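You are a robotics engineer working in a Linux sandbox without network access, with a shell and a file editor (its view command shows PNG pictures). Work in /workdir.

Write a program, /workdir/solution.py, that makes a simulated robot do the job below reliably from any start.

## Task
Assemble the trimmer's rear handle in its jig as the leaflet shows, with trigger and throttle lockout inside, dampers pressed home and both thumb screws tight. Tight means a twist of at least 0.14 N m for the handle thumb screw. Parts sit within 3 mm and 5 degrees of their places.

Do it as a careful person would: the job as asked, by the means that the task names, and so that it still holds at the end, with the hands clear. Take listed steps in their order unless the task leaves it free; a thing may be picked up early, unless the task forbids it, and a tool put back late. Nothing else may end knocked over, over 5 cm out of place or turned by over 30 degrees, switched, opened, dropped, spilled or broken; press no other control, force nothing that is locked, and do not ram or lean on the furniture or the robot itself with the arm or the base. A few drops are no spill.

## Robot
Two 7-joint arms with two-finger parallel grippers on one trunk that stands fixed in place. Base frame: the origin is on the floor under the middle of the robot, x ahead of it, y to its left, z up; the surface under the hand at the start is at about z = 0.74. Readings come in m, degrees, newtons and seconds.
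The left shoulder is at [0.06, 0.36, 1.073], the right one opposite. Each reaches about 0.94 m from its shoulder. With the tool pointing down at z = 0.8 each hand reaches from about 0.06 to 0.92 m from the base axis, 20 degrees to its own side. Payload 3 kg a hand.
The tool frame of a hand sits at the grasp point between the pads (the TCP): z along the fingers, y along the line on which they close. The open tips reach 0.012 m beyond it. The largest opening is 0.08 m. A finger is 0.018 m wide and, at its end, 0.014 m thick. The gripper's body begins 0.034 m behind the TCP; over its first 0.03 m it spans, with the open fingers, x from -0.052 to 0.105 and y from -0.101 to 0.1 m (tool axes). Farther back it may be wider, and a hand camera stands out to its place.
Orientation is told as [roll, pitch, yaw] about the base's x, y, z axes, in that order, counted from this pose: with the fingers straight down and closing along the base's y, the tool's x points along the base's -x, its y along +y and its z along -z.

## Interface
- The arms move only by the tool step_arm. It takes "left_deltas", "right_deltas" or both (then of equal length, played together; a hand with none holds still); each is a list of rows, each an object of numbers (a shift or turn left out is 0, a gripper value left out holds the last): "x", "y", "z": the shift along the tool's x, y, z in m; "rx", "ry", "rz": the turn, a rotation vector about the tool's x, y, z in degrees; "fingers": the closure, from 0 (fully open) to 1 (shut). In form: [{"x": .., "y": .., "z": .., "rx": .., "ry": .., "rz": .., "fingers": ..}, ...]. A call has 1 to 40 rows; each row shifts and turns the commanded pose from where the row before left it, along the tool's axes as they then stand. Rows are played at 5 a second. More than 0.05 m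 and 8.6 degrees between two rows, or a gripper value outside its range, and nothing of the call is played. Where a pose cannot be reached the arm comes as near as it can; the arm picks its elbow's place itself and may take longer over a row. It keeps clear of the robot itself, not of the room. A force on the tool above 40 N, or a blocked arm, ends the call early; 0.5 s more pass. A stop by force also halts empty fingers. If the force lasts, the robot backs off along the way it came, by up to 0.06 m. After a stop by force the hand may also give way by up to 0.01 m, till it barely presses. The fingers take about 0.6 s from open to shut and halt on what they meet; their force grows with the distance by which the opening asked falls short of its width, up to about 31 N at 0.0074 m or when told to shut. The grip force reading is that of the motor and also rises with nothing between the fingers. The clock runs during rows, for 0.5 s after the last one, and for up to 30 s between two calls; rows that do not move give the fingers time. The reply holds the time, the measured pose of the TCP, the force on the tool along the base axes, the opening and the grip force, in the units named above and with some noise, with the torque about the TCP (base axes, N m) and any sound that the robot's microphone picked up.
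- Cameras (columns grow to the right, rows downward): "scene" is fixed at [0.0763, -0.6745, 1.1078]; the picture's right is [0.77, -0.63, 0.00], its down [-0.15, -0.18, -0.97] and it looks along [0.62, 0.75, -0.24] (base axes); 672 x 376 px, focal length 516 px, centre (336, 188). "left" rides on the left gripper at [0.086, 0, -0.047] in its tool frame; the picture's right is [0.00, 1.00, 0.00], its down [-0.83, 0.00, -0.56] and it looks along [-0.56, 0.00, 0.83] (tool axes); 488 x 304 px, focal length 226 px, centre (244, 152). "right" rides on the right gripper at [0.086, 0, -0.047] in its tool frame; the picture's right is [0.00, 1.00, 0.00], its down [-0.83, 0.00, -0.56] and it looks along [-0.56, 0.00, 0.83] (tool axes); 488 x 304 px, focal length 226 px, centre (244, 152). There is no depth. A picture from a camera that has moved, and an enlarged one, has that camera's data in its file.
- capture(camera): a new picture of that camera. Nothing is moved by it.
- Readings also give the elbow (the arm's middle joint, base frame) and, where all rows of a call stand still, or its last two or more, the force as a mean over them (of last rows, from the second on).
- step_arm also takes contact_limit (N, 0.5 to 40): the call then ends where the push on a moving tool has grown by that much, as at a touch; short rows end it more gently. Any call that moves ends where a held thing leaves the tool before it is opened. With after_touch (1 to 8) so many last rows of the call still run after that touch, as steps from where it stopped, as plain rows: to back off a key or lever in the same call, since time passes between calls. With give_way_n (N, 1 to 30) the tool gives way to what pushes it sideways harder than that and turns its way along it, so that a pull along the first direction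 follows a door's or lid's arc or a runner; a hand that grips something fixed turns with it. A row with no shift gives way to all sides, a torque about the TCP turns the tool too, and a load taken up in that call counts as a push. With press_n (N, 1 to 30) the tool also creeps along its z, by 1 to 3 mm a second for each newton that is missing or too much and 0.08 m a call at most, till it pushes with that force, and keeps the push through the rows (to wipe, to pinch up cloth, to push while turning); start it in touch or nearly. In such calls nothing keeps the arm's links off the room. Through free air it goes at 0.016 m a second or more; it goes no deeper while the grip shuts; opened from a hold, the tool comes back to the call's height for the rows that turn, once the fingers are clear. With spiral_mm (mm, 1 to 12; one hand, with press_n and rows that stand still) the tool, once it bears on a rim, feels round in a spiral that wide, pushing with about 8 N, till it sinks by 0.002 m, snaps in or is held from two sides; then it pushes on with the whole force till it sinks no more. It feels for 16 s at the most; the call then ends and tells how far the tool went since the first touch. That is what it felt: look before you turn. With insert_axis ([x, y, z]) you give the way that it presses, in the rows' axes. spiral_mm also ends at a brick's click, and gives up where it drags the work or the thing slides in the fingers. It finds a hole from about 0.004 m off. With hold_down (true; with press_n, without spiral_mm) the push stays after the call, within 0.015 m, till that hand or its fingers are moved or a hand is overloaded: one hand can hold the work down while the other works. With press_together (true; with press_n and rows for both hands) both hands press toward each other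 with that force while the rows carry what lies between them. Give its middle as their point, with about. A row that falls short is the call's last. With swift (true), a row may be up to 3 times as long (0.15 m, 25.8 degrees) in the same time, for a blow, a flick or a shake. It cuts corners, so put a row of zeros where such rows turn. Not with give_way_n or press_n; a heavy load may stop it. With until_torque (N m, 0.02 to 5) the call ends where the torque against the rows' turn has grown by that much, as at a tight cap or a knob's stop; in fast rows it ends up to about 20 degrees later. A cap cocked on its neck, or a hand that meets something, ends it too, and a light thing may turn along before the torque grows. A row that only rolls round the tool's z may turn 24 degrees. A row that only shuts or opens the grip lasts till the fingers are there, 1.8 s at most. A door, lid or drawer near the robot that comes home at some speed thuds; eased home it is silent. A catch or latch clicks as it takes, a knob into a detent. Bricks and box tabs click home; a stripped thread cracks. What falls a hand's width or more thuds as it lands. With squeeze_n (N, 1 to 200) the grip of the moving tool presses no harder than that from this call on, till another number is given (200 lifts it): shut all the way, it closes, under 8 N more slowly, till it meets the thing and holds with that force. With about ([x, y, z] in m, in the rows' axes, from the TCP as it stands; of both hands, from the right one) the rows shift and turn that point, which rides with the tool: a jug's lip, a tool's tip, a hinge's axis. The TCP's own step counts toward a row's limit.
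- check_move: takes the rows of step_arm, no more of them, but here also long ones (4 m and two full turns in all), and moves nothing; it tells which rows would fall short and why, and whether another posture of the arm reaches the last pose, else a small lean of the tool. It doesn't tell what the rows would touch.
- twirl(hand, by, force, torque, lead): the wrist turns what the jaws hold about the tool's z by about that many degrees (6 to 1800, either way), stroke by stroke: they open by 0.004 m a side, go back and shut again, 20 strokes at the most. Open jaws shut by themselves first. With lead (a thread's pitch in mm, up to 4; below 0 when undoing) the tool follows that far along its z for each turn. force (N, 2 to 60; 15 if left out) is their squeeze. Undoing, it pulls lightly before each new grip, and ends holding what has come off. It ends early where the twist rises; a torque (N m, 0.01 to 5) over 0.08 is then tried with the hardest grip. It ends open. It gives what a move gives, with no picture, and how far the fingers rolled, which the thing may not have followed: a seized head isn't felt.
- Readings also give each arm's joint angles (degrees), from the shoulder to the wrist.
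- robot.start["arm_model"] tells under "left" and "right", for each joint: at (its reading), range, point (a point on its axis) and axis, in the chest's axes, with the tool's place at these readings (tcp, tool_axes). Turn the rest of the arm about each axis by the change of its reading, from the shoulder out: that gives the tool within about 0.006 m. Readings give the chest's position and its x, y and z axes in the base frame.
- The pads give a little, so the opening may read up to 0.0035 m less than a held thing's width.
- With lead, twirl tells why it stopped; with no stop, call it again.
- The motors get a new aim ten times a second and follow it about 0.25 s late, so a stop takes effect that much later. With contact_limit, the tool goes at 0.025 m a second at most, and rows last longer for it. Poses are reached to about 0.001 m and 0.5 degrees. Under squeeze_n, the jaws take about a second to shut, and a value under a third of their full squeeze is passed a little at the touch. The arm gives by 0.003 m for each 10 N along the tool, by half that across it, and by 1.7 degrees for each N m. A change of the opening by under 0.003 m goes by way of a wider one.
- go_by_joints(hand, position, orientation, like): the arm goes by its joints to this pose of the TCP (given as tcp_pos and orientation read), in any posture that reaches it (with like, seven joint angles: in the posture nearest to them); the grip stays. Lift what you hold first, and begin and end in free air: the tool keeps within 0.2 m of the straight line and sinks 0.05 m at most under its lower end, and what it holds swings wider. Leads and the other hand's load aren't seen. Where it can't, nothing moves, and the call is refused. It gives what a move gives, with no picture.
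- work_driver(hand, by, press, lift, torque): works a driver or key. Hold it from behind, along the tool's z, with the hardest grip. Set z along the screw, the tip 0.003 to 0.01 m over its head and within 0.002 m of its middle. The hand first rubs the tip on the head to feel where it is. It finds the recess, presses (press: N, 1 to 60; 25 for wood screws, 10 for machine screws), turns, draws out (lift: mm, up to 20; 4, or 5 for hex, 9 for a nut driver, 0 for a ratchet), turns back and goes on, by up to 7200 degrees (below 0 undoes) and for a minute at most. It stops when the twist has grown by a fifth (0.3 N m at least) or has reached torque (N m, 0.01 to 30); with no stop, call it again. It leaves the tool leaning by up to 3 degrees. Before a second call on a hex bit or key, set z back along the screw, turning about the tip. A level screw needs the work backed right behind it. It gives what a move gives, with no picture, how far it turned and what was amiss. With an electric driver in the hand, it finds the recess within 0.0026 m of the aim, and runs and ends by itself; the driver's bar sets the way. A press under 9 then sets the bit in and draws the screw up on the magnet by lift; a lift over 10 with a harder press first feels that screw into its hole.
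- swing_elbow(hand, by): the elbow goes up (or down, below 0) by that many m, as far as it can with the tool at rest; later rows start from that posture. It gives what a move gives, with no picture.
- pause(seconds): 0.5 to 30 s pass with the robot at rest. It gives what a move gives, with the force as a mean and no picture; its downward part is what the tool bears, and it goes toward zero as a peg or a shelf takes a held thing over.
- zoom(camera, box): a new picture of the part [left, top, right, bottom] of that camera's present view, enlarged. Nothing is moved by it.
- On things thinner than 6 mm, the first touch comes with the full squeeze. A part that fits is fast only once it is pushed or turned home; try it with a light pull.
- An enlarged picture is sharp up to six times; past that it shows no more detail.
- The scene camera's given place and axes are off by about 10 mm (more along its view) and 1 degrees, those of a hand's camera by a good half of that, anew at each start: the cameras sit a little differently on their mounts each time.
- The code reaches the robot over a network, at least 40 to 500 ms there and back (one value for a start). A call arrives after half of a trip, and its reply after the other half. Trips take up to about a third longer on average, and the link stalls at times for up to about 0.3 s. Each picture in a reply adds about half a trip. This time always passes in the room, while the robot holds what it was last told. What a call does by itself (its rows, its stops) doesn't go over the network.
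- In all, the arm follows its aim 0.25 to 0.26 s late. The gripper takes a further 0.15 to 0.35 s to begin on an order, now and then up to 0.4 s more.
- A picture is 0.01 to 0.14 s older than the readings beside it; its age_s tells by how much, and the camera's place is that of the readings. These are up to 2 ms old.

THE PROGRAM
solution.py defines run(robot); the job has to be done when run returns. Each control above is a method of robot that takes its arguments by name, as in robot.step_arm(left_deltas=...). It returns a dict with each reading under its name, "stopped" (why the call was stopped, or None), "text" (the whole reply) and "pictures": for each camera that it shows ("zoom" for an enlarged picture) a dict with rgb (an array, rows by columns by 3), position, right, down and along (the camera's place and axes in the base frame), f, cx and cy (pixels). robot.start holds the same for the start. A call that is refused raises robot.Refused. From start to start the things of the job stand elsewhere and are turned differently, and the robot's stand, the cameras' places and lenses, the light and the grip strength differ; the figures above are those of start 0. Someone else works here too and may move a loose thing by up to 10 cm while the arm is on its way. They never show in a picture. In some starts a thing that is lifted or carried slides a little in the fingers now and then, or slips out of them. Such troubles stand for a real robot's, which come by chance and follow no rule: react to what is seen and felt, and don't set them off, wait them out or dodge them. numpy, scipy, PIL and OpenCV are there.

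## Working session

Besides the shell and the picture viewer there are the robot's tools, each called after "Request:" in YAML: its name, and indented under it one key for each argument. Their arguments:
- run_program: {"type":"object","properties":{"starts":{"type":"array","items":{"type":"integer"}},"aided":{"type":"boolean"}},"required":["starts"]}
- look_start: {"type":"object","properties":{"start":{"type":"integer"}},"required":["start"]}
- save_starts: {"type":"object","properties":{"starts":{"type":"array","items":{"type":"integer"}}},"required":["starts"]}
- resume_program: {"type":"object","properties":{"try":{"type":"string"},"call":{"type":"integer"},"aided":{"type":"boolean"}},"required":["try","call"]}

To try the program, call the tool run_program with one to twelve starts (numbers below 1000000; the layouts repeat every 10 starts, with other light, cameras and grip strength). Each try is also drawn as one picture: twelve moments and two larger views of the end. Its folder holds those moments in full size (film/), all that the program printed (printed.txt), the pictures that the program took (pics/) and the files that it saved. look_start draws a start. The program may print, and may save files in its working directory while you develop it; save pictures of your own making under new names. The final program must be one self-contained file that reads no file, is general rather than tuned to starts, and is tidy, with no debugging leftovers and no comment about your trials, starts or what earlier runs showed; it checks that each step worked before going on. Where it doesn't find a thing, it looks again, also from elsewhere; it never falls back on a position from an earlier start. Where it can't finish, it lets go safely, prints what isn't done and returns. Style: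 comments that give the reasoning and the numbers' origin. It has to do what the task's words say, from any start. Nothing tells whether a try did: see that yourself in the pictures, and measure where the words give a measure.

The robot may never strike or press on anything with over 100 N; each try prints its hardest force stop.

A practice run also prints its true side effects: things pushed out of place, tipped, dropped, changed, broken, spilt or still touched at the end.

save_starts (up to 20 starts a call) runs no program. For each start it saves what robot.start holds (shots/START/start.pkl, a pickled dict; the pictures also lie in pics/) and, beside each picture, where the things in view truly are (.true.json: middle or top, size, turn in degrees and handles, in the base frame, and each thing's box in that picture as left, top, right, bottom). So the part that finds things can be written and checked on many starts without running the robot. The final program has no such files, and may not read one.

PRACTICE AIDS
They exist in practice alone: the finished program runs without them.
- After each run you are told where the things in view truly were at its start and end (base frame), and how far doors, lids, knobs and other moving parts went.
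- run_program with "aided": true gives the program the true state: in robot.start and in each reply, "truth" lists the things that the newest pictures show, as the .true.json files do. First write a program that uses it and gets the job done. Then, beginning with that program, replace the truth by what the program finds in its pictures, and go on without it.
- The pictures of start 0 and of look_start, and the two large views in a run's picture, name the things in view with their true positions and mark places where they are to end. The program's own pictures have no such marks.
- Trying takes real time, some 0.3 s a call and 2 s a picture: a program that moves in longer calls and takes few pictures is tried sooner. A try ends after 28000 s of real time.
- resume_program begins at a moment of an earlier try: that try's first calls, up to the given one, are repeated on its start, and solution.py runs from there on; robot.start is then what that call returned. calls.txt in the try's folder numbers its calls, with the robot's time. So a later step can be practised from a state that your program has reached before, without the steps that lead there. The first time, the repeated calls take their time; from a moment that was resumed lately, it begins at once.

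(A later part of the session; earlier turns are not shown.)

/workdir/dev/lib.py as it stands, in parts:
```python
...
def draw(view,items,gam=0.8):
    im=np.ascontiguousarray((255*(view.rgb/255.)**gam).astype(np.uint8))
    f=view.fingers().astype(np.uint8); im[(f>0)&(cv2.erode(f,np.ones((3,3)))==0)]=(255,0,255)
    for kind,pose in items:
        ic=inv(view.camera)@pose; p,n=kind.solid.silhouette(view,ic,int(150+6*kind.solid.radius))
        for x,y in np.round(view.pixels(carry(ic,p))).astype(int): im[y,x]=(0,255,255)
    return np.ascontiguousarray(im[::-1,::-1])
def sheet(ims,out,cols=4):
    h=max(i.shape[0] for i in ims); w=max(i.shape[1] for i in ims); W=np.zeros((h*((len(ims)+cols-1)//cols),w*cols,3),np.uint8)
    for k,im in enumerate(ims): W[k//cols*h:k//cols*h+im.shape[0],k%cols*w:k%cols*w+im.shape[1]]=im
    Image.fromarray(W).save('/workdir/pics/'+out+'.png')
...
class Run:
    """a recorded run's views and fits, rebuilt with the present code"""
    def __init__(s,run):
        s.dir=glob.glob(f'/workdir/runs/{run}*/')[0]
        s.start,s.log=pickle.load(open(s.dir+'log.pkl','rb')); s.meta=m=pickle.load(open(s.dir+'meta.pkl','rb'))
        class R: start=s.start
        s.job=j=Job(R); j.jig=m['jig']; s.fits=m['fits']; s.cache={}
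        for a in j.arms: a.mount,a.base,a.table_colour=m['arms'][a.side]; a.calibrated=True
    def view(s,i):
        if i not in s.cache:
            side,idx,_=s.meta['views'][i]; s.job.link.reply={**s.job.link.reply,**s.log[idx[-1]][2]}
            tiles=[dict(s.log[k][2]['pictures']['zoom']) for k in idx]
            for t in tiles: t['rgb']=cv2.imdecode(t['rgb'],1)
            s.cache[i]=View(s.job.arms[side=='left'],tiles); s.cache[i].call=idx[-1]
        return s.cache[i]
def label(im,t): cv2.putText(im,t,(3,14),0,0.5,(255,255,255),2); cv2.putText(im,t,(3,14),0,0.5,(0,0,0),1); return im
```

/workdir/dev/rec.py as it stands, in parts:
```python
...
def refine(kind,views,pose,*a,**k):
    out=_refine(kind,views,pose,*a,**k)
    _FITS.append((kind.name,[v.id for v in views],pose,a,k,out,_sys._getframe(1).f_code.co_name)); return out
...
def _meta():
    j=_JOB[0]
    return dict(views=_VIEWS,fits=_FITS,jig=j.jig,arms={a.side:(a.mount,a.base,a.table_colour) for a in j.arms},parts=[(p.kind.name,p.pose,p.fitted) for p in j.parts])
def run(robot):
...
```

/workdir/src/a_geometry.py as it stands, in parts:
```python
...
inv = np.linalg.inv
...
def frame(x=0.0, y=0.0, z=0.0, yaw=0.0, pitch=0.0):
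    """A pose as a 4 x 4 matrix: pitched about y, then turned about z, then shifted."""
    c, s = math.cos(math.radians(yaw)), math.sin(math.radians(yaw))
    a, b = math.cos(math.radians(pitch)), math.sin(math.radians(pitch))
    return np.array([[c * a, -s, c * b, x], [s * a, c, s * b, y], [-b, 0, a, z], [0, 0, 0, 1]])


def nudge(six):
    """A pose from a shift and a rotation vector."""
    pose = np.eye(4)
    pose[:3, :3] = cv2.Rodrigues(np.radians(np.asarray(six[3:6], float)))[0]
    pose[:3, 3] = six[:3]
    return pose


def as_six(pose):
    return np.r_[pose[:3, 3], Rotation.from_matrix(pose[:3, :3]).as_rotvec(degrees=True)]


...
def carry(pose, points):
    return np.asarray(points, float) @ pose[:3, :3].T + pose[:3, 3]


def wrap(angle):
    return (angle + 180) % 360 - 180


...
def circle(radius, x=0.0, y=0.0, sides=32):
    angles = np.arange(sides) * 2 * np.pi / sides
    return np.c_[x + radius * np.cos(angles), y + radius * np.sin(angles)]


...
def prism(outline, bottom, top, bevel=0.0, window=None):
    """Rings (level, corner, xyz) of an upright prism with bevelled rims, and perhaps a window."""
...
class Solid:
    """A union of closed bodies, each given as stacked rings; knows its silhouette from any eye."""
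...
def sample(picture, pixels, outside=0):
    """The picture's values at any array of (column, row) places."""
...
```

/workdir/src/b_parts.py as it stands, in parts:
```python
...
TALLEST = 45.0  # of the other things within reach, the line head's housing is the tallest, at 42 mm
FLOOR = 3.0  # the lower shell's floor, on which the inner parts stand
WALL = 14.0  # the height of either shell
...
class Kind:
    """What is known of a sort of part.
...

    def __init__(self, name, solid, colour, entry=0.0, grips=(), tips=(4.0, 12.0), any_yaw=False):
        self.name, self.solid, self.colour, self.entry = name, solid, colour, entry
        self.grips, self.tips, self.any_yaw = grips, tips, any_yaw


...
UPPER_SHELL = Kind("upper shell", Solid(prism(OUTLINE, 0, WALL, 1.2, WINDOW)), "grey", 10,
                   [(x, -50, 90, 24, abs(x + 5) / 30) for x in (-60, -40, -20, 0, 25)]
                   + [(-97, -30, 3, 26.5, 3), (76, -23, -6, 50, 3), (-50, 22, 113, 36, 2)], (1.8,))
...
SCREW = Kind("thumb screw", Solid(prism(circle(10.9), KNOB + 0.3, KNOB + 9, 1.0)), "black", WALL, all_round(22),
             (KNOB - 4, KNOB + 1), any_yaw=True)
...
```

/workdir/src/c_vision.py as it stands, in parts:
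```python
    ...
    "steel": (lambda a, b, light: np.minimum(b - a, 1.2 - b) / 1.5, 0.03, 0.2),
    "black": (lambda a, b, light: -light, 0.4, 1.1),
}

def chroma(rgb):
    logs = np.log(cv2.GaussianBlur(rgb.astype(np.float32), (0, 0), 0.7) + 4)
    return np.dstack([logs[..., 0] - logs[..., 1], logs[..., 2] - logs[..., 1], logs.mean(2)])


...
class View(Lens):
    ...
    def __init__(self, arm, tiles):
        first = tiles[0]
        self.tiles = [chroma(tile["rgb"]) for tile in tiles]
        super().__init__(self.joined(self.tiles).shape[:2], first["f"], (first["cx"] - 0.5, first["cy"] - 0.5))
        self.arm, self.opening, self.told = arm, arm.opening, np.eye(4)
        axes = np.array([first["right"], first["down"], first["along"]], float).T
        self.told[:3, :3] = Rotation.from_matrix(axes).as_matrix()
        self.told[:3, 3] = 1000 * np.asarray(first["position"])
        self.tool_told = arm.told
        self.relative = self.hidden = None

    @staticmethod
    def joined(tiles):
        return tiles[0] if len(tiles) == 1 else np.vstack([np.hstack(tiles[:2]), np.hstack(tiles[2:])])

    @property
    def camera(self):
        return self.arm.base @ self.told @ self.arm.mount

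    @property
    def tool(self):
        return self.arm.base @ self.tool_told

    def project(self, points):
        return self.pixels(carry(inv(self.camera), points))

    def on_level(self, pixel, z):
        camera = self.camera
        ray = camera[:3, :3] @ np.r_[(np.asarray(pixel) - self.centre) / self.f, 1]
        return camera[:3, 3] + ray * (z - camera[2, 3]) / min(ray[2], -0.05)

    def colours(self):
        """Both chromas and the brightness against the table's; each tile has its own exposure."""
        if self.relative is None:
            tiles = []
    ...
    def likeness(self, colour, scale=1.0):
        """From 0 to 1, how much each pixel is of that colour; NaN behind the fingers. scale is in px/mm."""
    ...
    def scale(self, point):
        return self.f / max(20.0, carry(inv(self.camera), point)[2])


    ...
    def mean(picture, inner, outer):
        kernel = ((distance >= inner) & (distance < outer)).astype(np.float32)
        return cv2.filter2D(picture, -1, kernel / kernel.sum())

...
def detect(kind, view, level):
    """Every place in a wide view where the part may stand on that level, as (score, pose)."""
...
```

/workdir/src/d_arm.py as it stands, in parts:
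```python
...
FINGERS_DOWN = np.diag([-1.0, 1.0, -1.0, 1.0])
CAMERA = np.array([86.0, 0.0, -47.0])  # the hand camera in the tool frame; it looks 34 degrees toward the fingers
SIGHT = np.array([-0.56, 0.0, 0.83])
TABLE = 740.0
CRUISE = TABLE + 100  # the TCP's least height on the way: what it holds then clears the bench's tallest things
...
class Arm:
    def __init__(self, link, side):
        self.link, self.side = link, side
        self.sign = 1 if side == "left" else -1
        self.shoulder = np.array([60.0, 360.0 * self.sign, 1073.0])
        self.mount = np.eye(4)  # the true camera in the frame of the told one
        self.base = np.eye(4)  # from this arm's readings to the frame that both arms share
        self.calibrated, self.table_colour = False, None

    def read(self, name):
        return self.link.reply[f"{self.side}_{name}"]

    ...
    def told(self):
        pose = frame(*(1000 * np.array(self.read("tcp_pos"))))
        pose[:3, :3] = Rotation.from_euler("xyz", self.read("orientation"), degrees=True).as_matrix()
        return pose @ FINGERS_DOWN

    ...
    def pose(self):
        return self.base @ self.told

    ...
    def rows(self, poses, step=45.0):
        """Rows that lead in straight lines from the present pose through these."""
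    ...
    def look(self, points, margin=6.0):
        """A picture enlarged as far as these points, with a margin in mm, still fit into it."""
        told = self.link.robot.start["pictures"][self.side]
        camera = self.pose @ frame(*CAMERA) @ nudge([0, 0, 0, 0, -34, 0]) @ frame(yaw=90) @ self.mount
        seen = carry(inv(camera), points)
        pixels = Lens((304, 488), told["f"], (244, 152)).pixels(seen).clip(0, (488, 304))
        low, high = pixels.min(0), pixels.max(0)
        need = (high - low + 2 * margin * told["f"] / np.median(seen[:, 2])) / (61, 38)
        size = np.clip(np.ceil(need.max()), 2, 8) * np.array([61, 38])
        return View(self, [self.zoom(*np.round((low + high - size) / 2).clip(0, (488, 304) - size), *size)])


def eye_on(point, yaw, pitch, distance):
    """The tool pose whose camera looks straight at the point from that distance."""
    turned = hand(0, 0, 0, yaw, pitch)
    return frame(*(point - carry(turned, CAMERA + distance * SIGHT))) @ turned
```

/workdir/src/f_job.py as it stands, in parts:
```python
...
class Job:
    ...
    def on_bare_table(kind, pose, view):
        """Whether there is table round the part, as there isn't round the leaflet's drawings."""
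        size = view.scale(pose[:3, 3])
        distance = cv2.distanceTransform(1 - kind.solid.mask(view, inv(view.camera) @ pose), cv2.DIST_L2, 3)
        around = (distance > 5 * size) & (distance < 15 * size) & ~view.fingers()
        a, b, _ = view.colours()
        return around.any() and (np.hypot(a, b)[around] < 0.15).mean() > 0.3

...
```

```bash
cd /workdir/dev; cat > t9.py <<'EOF'
from lib import *
r=Run('011')
a=r.job.arms
# raw TCP heights at grip and at seat
for i,(n,k,rep) in enumerate(r.log):
    if n=='step_arm' and i>60:
        side='right' if 'right_deltas' in k else 'left'; rows=k[side+'_deltas']
        tag='shut' if rows[0].get('fingers')==1 else 'press' if 'press_n' in k else 'touch' if rep['stopped'] else None
        if tag: print(i,tag,side,rep[side+'_tcp_pos'],rep[side+'_orientation'],rep[side+'_ft_force'],(rep['stopped'] or '')[20:400] if i in(80,81,203,131) else '')
print(r.log[81][2]['text'][:600])
ims=[]
for v,p in [(42,0),(43,0),(44,0),(45,0),(46,0),(47,0),(50,1),(62,1)]:
    V=r.view(v); c=V.project(np.array([759.5,-198.7,751]) if not p else carry(r.job.jig,(0,29,12))); s=V.scale(np.array([759.5,-198.7,751]) if not p else carry(r.job.jig,(0,29,12)))
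    k=12/s; M=np.array([[k,0,200-k*c[0]],[0,k,200-k*c[1]]]); ims.append(label(np.ascontiguousarray(cv2.warpAffine(V.rgb,M,(400,400),flags=cv2.INTER_CUBIC)[::-1,::-1]),f'{v} {s:.1f}'))
sheet(ims,'a',4)
EOF
python3 t9.py
```

```text
68 shut right [0.7231, -0.231, 0.7663] [0.1, -0.2, 20.0] [-0.1, -0.2, 1.2] 
80 touch right [0.7734, -0.0845, 0.7943] [0.1, 1.2, -179.8] [0.0, -0.5, 0.3] ght hand): the force on the tool changed by as much as was asked; the commanded pose now lies on the row's line, as far along as the tool got
81 press right [0.7729, -0.0842, 0.7816] [0.8, 1.1, -180.0] [-1.2, -0.8, 2.7] ight hand): it sank and bears again, or is held from two sides; the commanded pose is now the measured one
94 shut right [0.6726, -0.249, 0.7666] [0.4, -0.2, 173.2] [-0.3, 0.4, 0.3] 
103 touch right [0.7286, -0.0844, 0.7953] [0.2, 1.3, 179.9] [-0.3, -0.1, -0.3] 
104 press right [0.7282, -0.084, 0.7823] [-0.1, 1.6, 180.0] [-0.5, 0.4, 1.7] 
114 shut right [0.6348, -0.222, 0.7668] [-0.2, -0.1, 129.4] [-0.2, -0.5, -0.2] 
132 touch right [0.7527, -0.0962, 0.7827] [-0.5, -0.2, -180.0] [-0.5, 0.1, 0.2] 
144 shut right [0.8263, -0.1616, 0.7671] [-0.2, -12.3, 45.4] [0.0, -0.1, 0.3] 
154 touch right [0.8029, -0.0777, 0.7916] [-0.7, -20.8, -44.5] [-0.1, -0.1, -0.2] 
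155 press right [0.8022, -0.0754, 0.7832] [-1.5, -20.5, -44.2] [0.4, -0.5, 0.9] 
176 shut right [0.7617, -0.2006, 0.7674] [0.2, 18.1, -31.9] [-0.2, -0.2, 0.2] 
185 touch right [0.795, -0.0042, 0.7832] [0.2, 17.5, 179.7] [0.2, 0.1, -0.5] 
195 shut right [0.6088, 0.1929, 0.7668] [-0.1, -11.9, 130.3] [0.4, -0.5, -0.6] 
205 touch right [0.7894, -0.0382, 0.7826] [-0.7, -12.6, -4.1] [-0.4, 0.0, 0.0] 
206 press right [0.7897, -0.0377, 0.7824] [-0.6, -12.9, -4.3] [-6.4, -3.0, 11.2] 
221 shut left [0.5722, 0.3105, 0.7634] [-0.1, 11.7, -74.9] [0.5, -0.2, -0.2] 
230 touch left [0.7973, 0.0465, 0.7797] [0.9, 11.5, 145.8] [-0.4, -0.6, 1.2] 
231 press left [0.7974, 0.0464, 0.7792] [0.7, 11.6, 145.9] [-6.0, 2.1, 12.0] 
246 shut left [0.7823, 0.2463, 0.7539] [0.0, -12.0, 84.2] [-1.8, 0.4, 7.6] 
time_s: 111.7
left_tcp_pos: [0.4298, 0.4713, 0.9376]
left_orientation: [-0.3, 0.0, 27.1]
left_ft_force: [-0.6, 0.0, 0.0]
left_mean force: [0.0, -0.02, 0.1]
left_ft_torque: [-0.02, -0.02, -0.01]
left_opening: 0.08
left_grasp_force: 0.1
left_joint angles: [8.3, -16.3, -26.9, 157.2, -11.5, 37.9, 18.5]
left_elbow: [0.0469, 0.3973, 1.396]
right_tcp_pos: [0.7729, -0.0842, 0.7816]
right_orientation: [0.8, 1.1, -180.0]
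right_ft_force: [-1.2, -0.8, 2.7]
right_mean force: [-2.18, -0.78, 6.92]
right_ft_torque: [-0.05, 0.02, -0.01]
right_opening: 0.0158
right_grasp_force: 31.1
right_joint angles: [14.4, 6
```

View /workdir/pics/a.png

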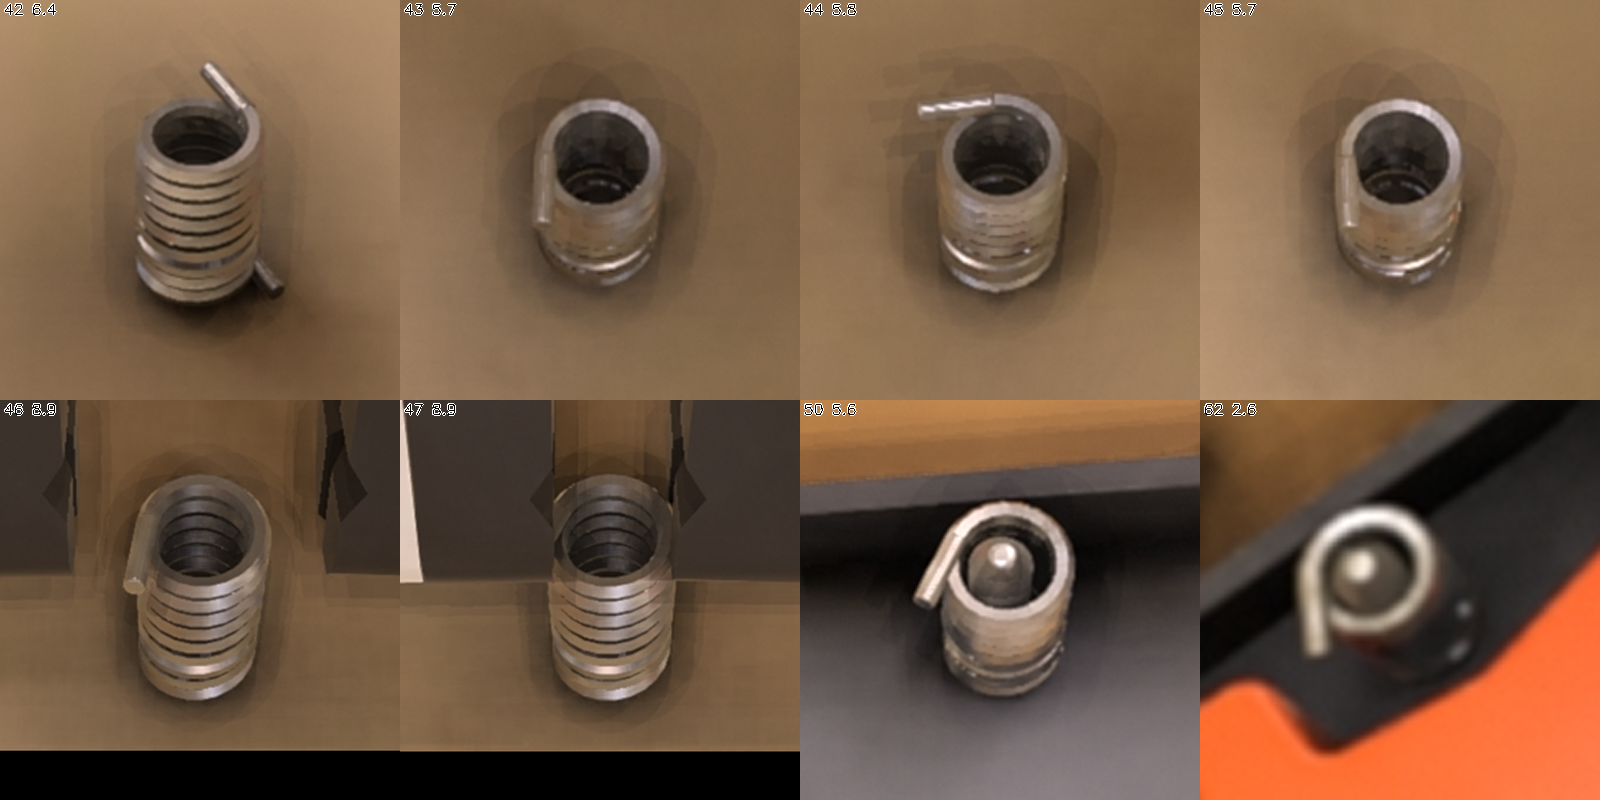

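```bash
cd /workdir/src; python3 - <<'EOF'
p='c_vision.py'; s=open(p).read()
s=s.replace('''        self.tool_told = arm.told
''','''        self.offset = self.told[:3, 3] - carry(arm.told, CAMERA[:3, 3])
''')
s=s.replace('''    @property
    def camera(self):
        return self.arm.base @ self.told @ self.arm.mount

    @property
    def tool(self):
        return self.arm.base @ self.tool_told
''','''    @property
    def nominal(self):
        return self.arm.base @ frame(*-self.arm.offset) @ self.told

    @property
    def camera(self):
        return self.nominal @ self.arm.mount

    @property
    def tool(self):
        return self.nominal @ inv(CAMERA)
''')
s=s.replace('''def chroma(rgb):''','''# The hand camera's pose in the tool's frame, from the told places of its pictures.
CAMERA = frame(85.85, 0, -47.4, 0, -34.22) @ frame(yaw=90)


def chroma(rgb):''')
s=s.replace('''    "black": (lambda''','''    "shell": (lambda a, b, light: np.minimum(b, 0.5).clip(-0.1) - 0.5 * light, 0.1, 0.75),
    "bore": (lambda a, b, light: -light, -0.2, 1.0),
    "black": (lambda''')
open(p,'w').write(s)
p='d_arm.py'; s=open(p).read()
s=s.replace('''CAMERA = np.array([86.0, 0.0, -47.0])  # the hand camera in the tool frame; it looks 34 degrees toward the fingers
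SIGHT = np.array([-0.56, 0.0, 0.83])
''','')
s=s.replace("self.pose @ frame(*CAMERA) @ nudge([0, 0, 0, 0, -34, 0]) @ frame(yaw=90) @ self.mount","self.pose @ CAMERA @ self.mount")
s=s.replace("carry(turned, CAMERA + distance * SIGHT)","carry(turned @ CAMERA, (0, 0, distance))")
s=s.replace('''        self.base = np.eye(4)''','''        self.offset = np.zeros(3)  # the told camera places are shifted so far against the tool's readings
        self.base = np.eye(4)''')
open(p,'w').write(s)
p='b_parts.py'; s=open(p).read()
s=s.replace("FLOOR = 3.0","FLOOR = 4.0").replace("tips=(4.0, 12.0)","tips=(4.0, 11.5)")
open(p,'w').write(s)
EOF
cd ../dev; python3 - <<'EOF'
s=open('lib.py').read()
s=s.replace('''a.calibrated=True
    def view''','''a.calibrated=True
        for a in j.arms: a.offset=m.get('offsets',{}).get(a.side,np.zeros(3))
    def view''')
open('lib.py','w').write(s)
s=open('rec.py').read()
s=s.replace("jig=j.jig,","jig=j.jig,offsets={a.side:a.offset for a in j.arms},")
open('rec.py','w').write(s)
EOF
cat > t10.py <<'EOF'
from lib import *
r=Run('011')
print(CAMERA.round(3))
ims=[]
UPPER_SHELL.colour='shell'
for name,vs,p0,a,k,(p,share),who in r.fits:
    if name=='upper shell' and who not in('candidates',):
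        V=[r.view(v) for v in vs]; q,sh=refine(UPPER_SHELL,V,p0,*a,**k); print(who,vs,as_six(q).round(2),round(sh,2),as_six(inv(V[-1].tool)@q@frame(-50,22)@FINGERS_DOWN).round(2))
        ims+=[draw(V[-1],[(UPPER_SHELL,q)]),np.dstack([np.nan_to_num(V[-1].likeness('shell'),nan=.5)[::-1,::-1]*255]*3).astype(np.uint8)]
BORE=Kind('bore',Solid(prism(circle(3.9),17.9,18)),'bore')
for v in [42,43,44,45,46,47,50,56,62]:
    V=r.view(v); p=frame(759.5,-198.7,741.3) if v<48 else r.job.jig@frame(0,29,4)
    q,sh=refine(BORE,[V],p,3,(3,3,.3,.01,.01,.01)); print(v,q[:3,3].round(2),round(sh,2))
    if v in(42,43,47,50): ims+=[draw(V,[(BORE,q)]),np.dstack([np.nan_to_num(V.likeness('bore'),nan=.5)[::-1,::-1]*255]*3).astype(np.uint8)]
sheet(ims,'a',4)
# the missed screw
j=r.job
for v in range(0,3):
    V=r.view(v)
    for sc,p in detect(SCREW,V,j.table): print(v,round(sc,2),p[:2,3].round(),j.on_bare_table(SCREW,p,V))
EOF
python3 t10.py
```

```text
[[  0.     -0.827  -0.562  85.85 ]
 [  1.      0.      0.      0.   ]
 [  0.     -0.562   0.827 -47.4  ]
 [  0.      0.      0.      1.   ]]
measure [63] [826.35 280.7  741.4    0.    -0.    61.22] 0.77 [15.35 -0.36 74.41  2.27 11.88 22.94]
measure [63, 64] [826.28 280.17 741.3    0.    -0.    61.23] 0.7 [ 1.48  0.2  15.41  2.35 11.86 22.93]
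take [65] [826.44 279.96 741.63   0.34  -0.1   61.44] 0.59 [ 1.46  0.   15.15  2.13 11.54 22.74]
check_hold [66] [770.31  -5.38 817.81  -0.78  -0.55 -89.92] 0.39 [ 0.58 -0.81 15.75  3.19 10.62 23.29]
42 [ 759.28 -198.75  741.31] 0.63
43 [ 759.72 -198.75  741.3 ] 0.93
44 [ 759.59 -198.68  741.3 ] 0.89
45 [ 759.76 -198.7   741.29] 0.92
46 [ 759.57 -197.76  741.36] 0.31
47 [ 759.21 -199.06  741.23] 0.47
50 [800.25  -5.11 757.26] 1.0
56 [799.24  -5.52 757.22] 0.91
62 [800.11  -5.48 757.26] 1.0
0 0.46 [ 721. -245.] True
1 0.74 [ 894. -140.] True
1 0.52 [ 730. -236.] True
1 0.48 [ 683. -253.] True
2 0.45 [617. 148.] True
```

View /workdir/pics/a.png

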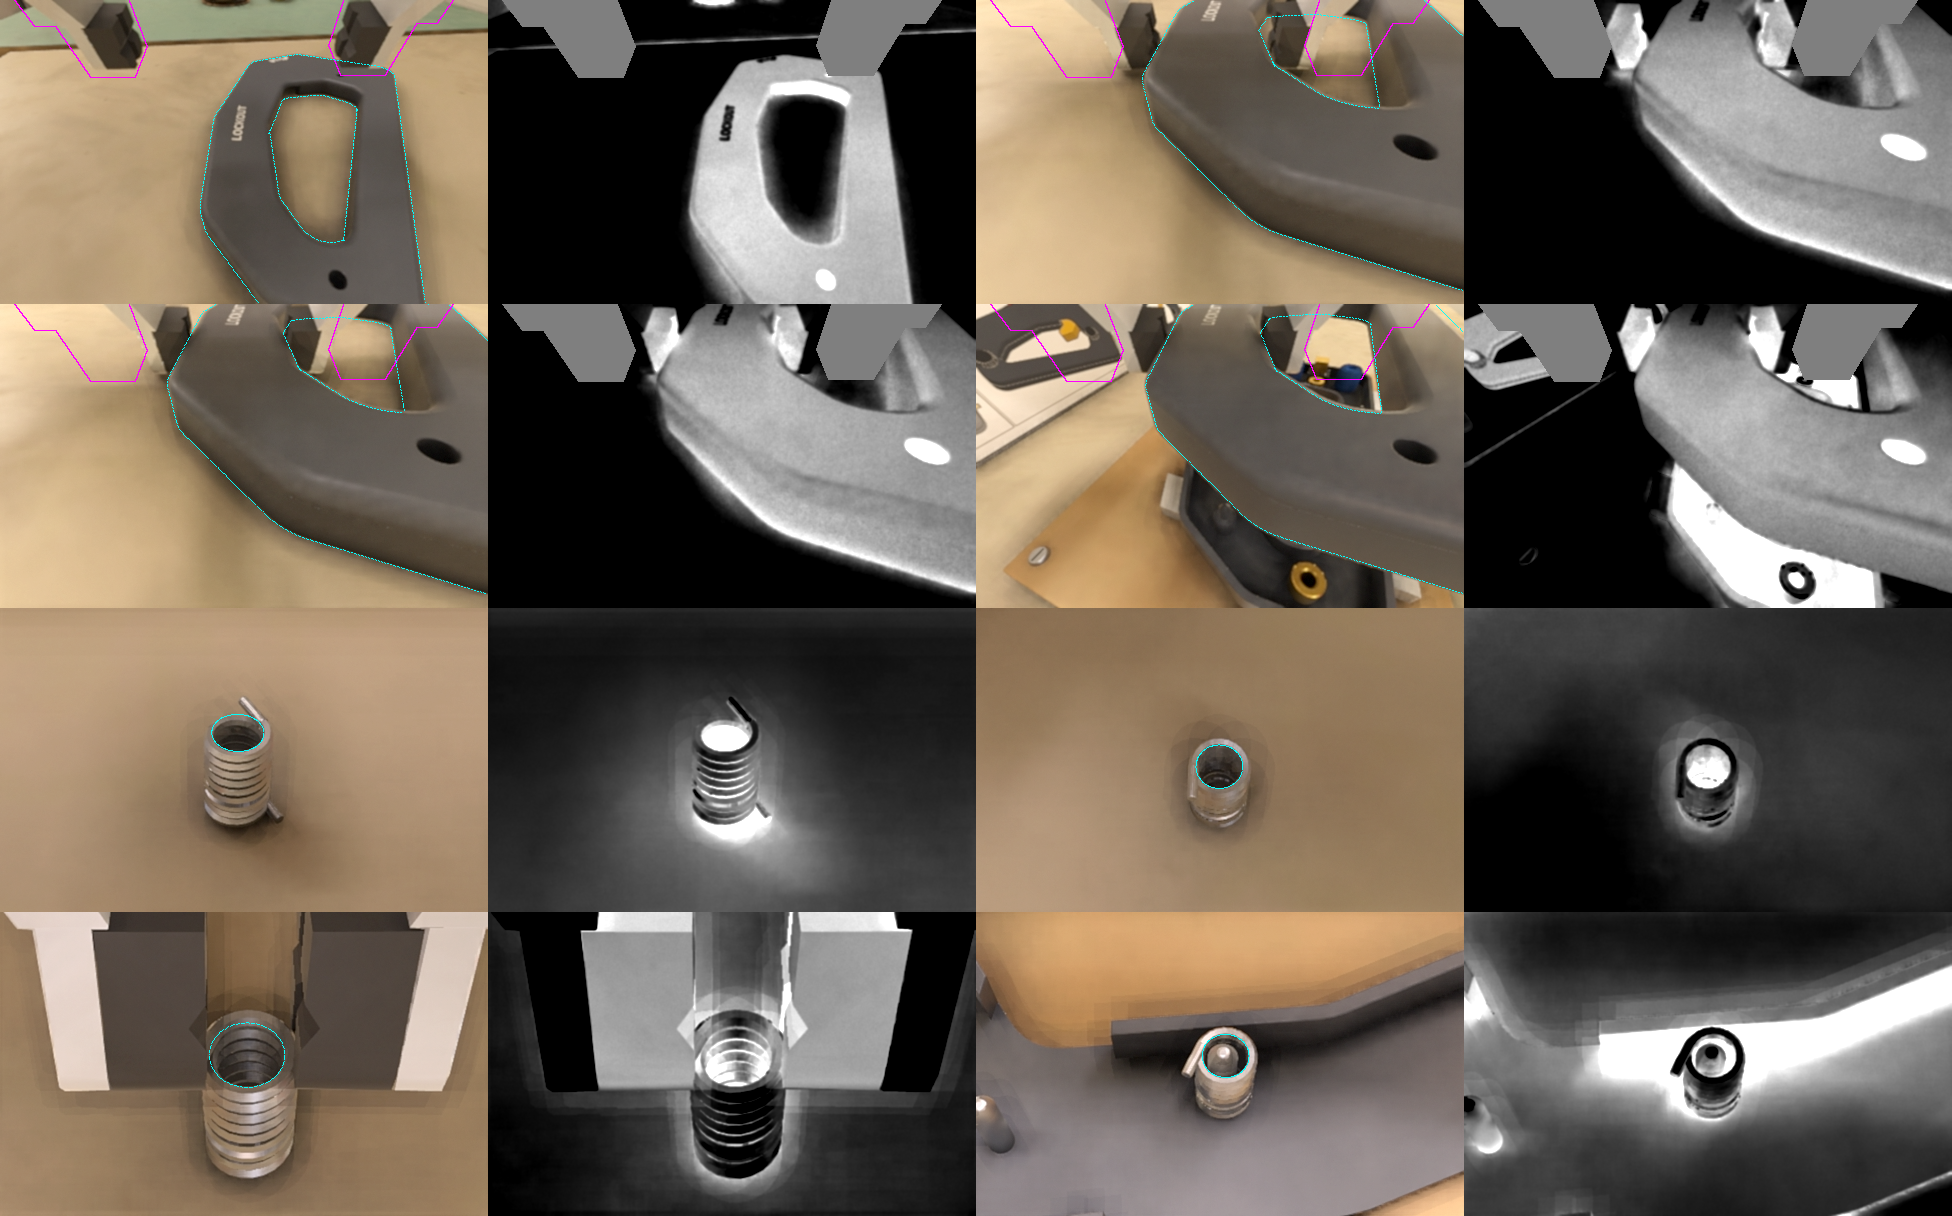

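```bash
cd /workdir/dev; python3 - <<'EOF'
s=open('lib.py').read()
s=s.replace("s.job.link.reply={**s.job.link.reply,**s.log[idx[-1]][2]}","s.job.link.reply=next((e[2] for e in s.log[idx[-1]::-1] if isinstance(e[2],dict) and 'left_tcp_pos' in e[2]),s.start)")
open('lib.py','w').write(s)
EOF
cat > t11.py <<'EOF'
from lib import *
r=Run('011')
BORE=Kind('bore',Solid(prism(circle(3.9),17.9,18)),'bore')
yaws=np.arange(0,360,1.)
def evidence(V,pose,off=4.8,L=6,R=.7,z=17.3):
    a,b,l=V.colours(); sc=V.scale(pose[:3,3])
    pic=cv2.GaussianBlur(np.dstack([2*a,2*b,l]),(0,0),0.1*sc)
    along=np.arange(3.2,L,.35)
    ax=np.array([V.project(carry(pose@frame(yaw=y),[(off,s,z) for s in np.r_[along,L-.3,L+.3]])) for y in yaws])
    d=ax[:,-1]-ax[:,0]; d/=np.linalg.norm(d,axis=1)[:,None]; n=np.c_[d[:,1],-d[:,0]][:,None]*sc
    f=lambda p:sample(pic,p)
    side=lambda sg:np.linalg.norm((f(ax[:,:-2]+sg*(R-.25)*n)-f(ax[:,:-2]+sg*(R+.25)*n)).mean(1),axis=1)
    end=np.linalg.norm(sum(f(ax[:,-2:]+k*n)[:,0]-f(ax[:,-2:]+k*n)[:,1] for k in(-.35,0,.35))/3,axis=1)
    return side(1),side(-1),end
import itertools
for v in [42,43,44,45,50,56,62]:
    V=r.view(v); p=frame(759.5,-198.7,741.3) if v<48 else r.job.jig@frame(0,29,4)
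    q,sh=refine(BORE,[V],p,3,(3,3,.3,.01,.01,.01)); q=frame(*q[:3,3])
    s1,s2,e=evidence(V,q); t=np.sqrt(s1+.02)*np.sqrt(s2+.02)*np.sqrt(e+.02)
    k=t.argmax(); o=t.copy(); o[np.abs(wrap(yaws-yaws[k]))<20]=0
    print(v,wrap(yaws[k]),t[k].round(3),'second',wrap(yaws[o.argmax()]),o.max().round(3),s1[k].round(2),s2[k].round(2),e[k].round(2))
V=r.view(1); l=V.likeness('black')
sheet([draw(V,[]),np.dstack([np.nan_to_num(l,nan=.5)[::-1,::-1]*255]*3).astype(np.uint8)],'a',2)
EOF
python3 t11.py
```

```text
42 35.0 0.176 second -174.0 0.078 0.28 0.52 0.17
43 34.0 0.091 second 81.0 0.058 0.21 0.18 0.16
44 30.0 0.347 second 119.0 0.071 0.3 0.59 0.6
45 34.0 0.095 second 100.0 0.046 0.18 0.34 0.11
50 -117.0 0.871 second 178.0 0.255 0.41 1.91 0.89
56 -83.0 0.088 second -7.0 0.087 0.06 0.17 0.52
62 86.0 0.336 second -112.0 0.24 0.47 0.26 0.81
```

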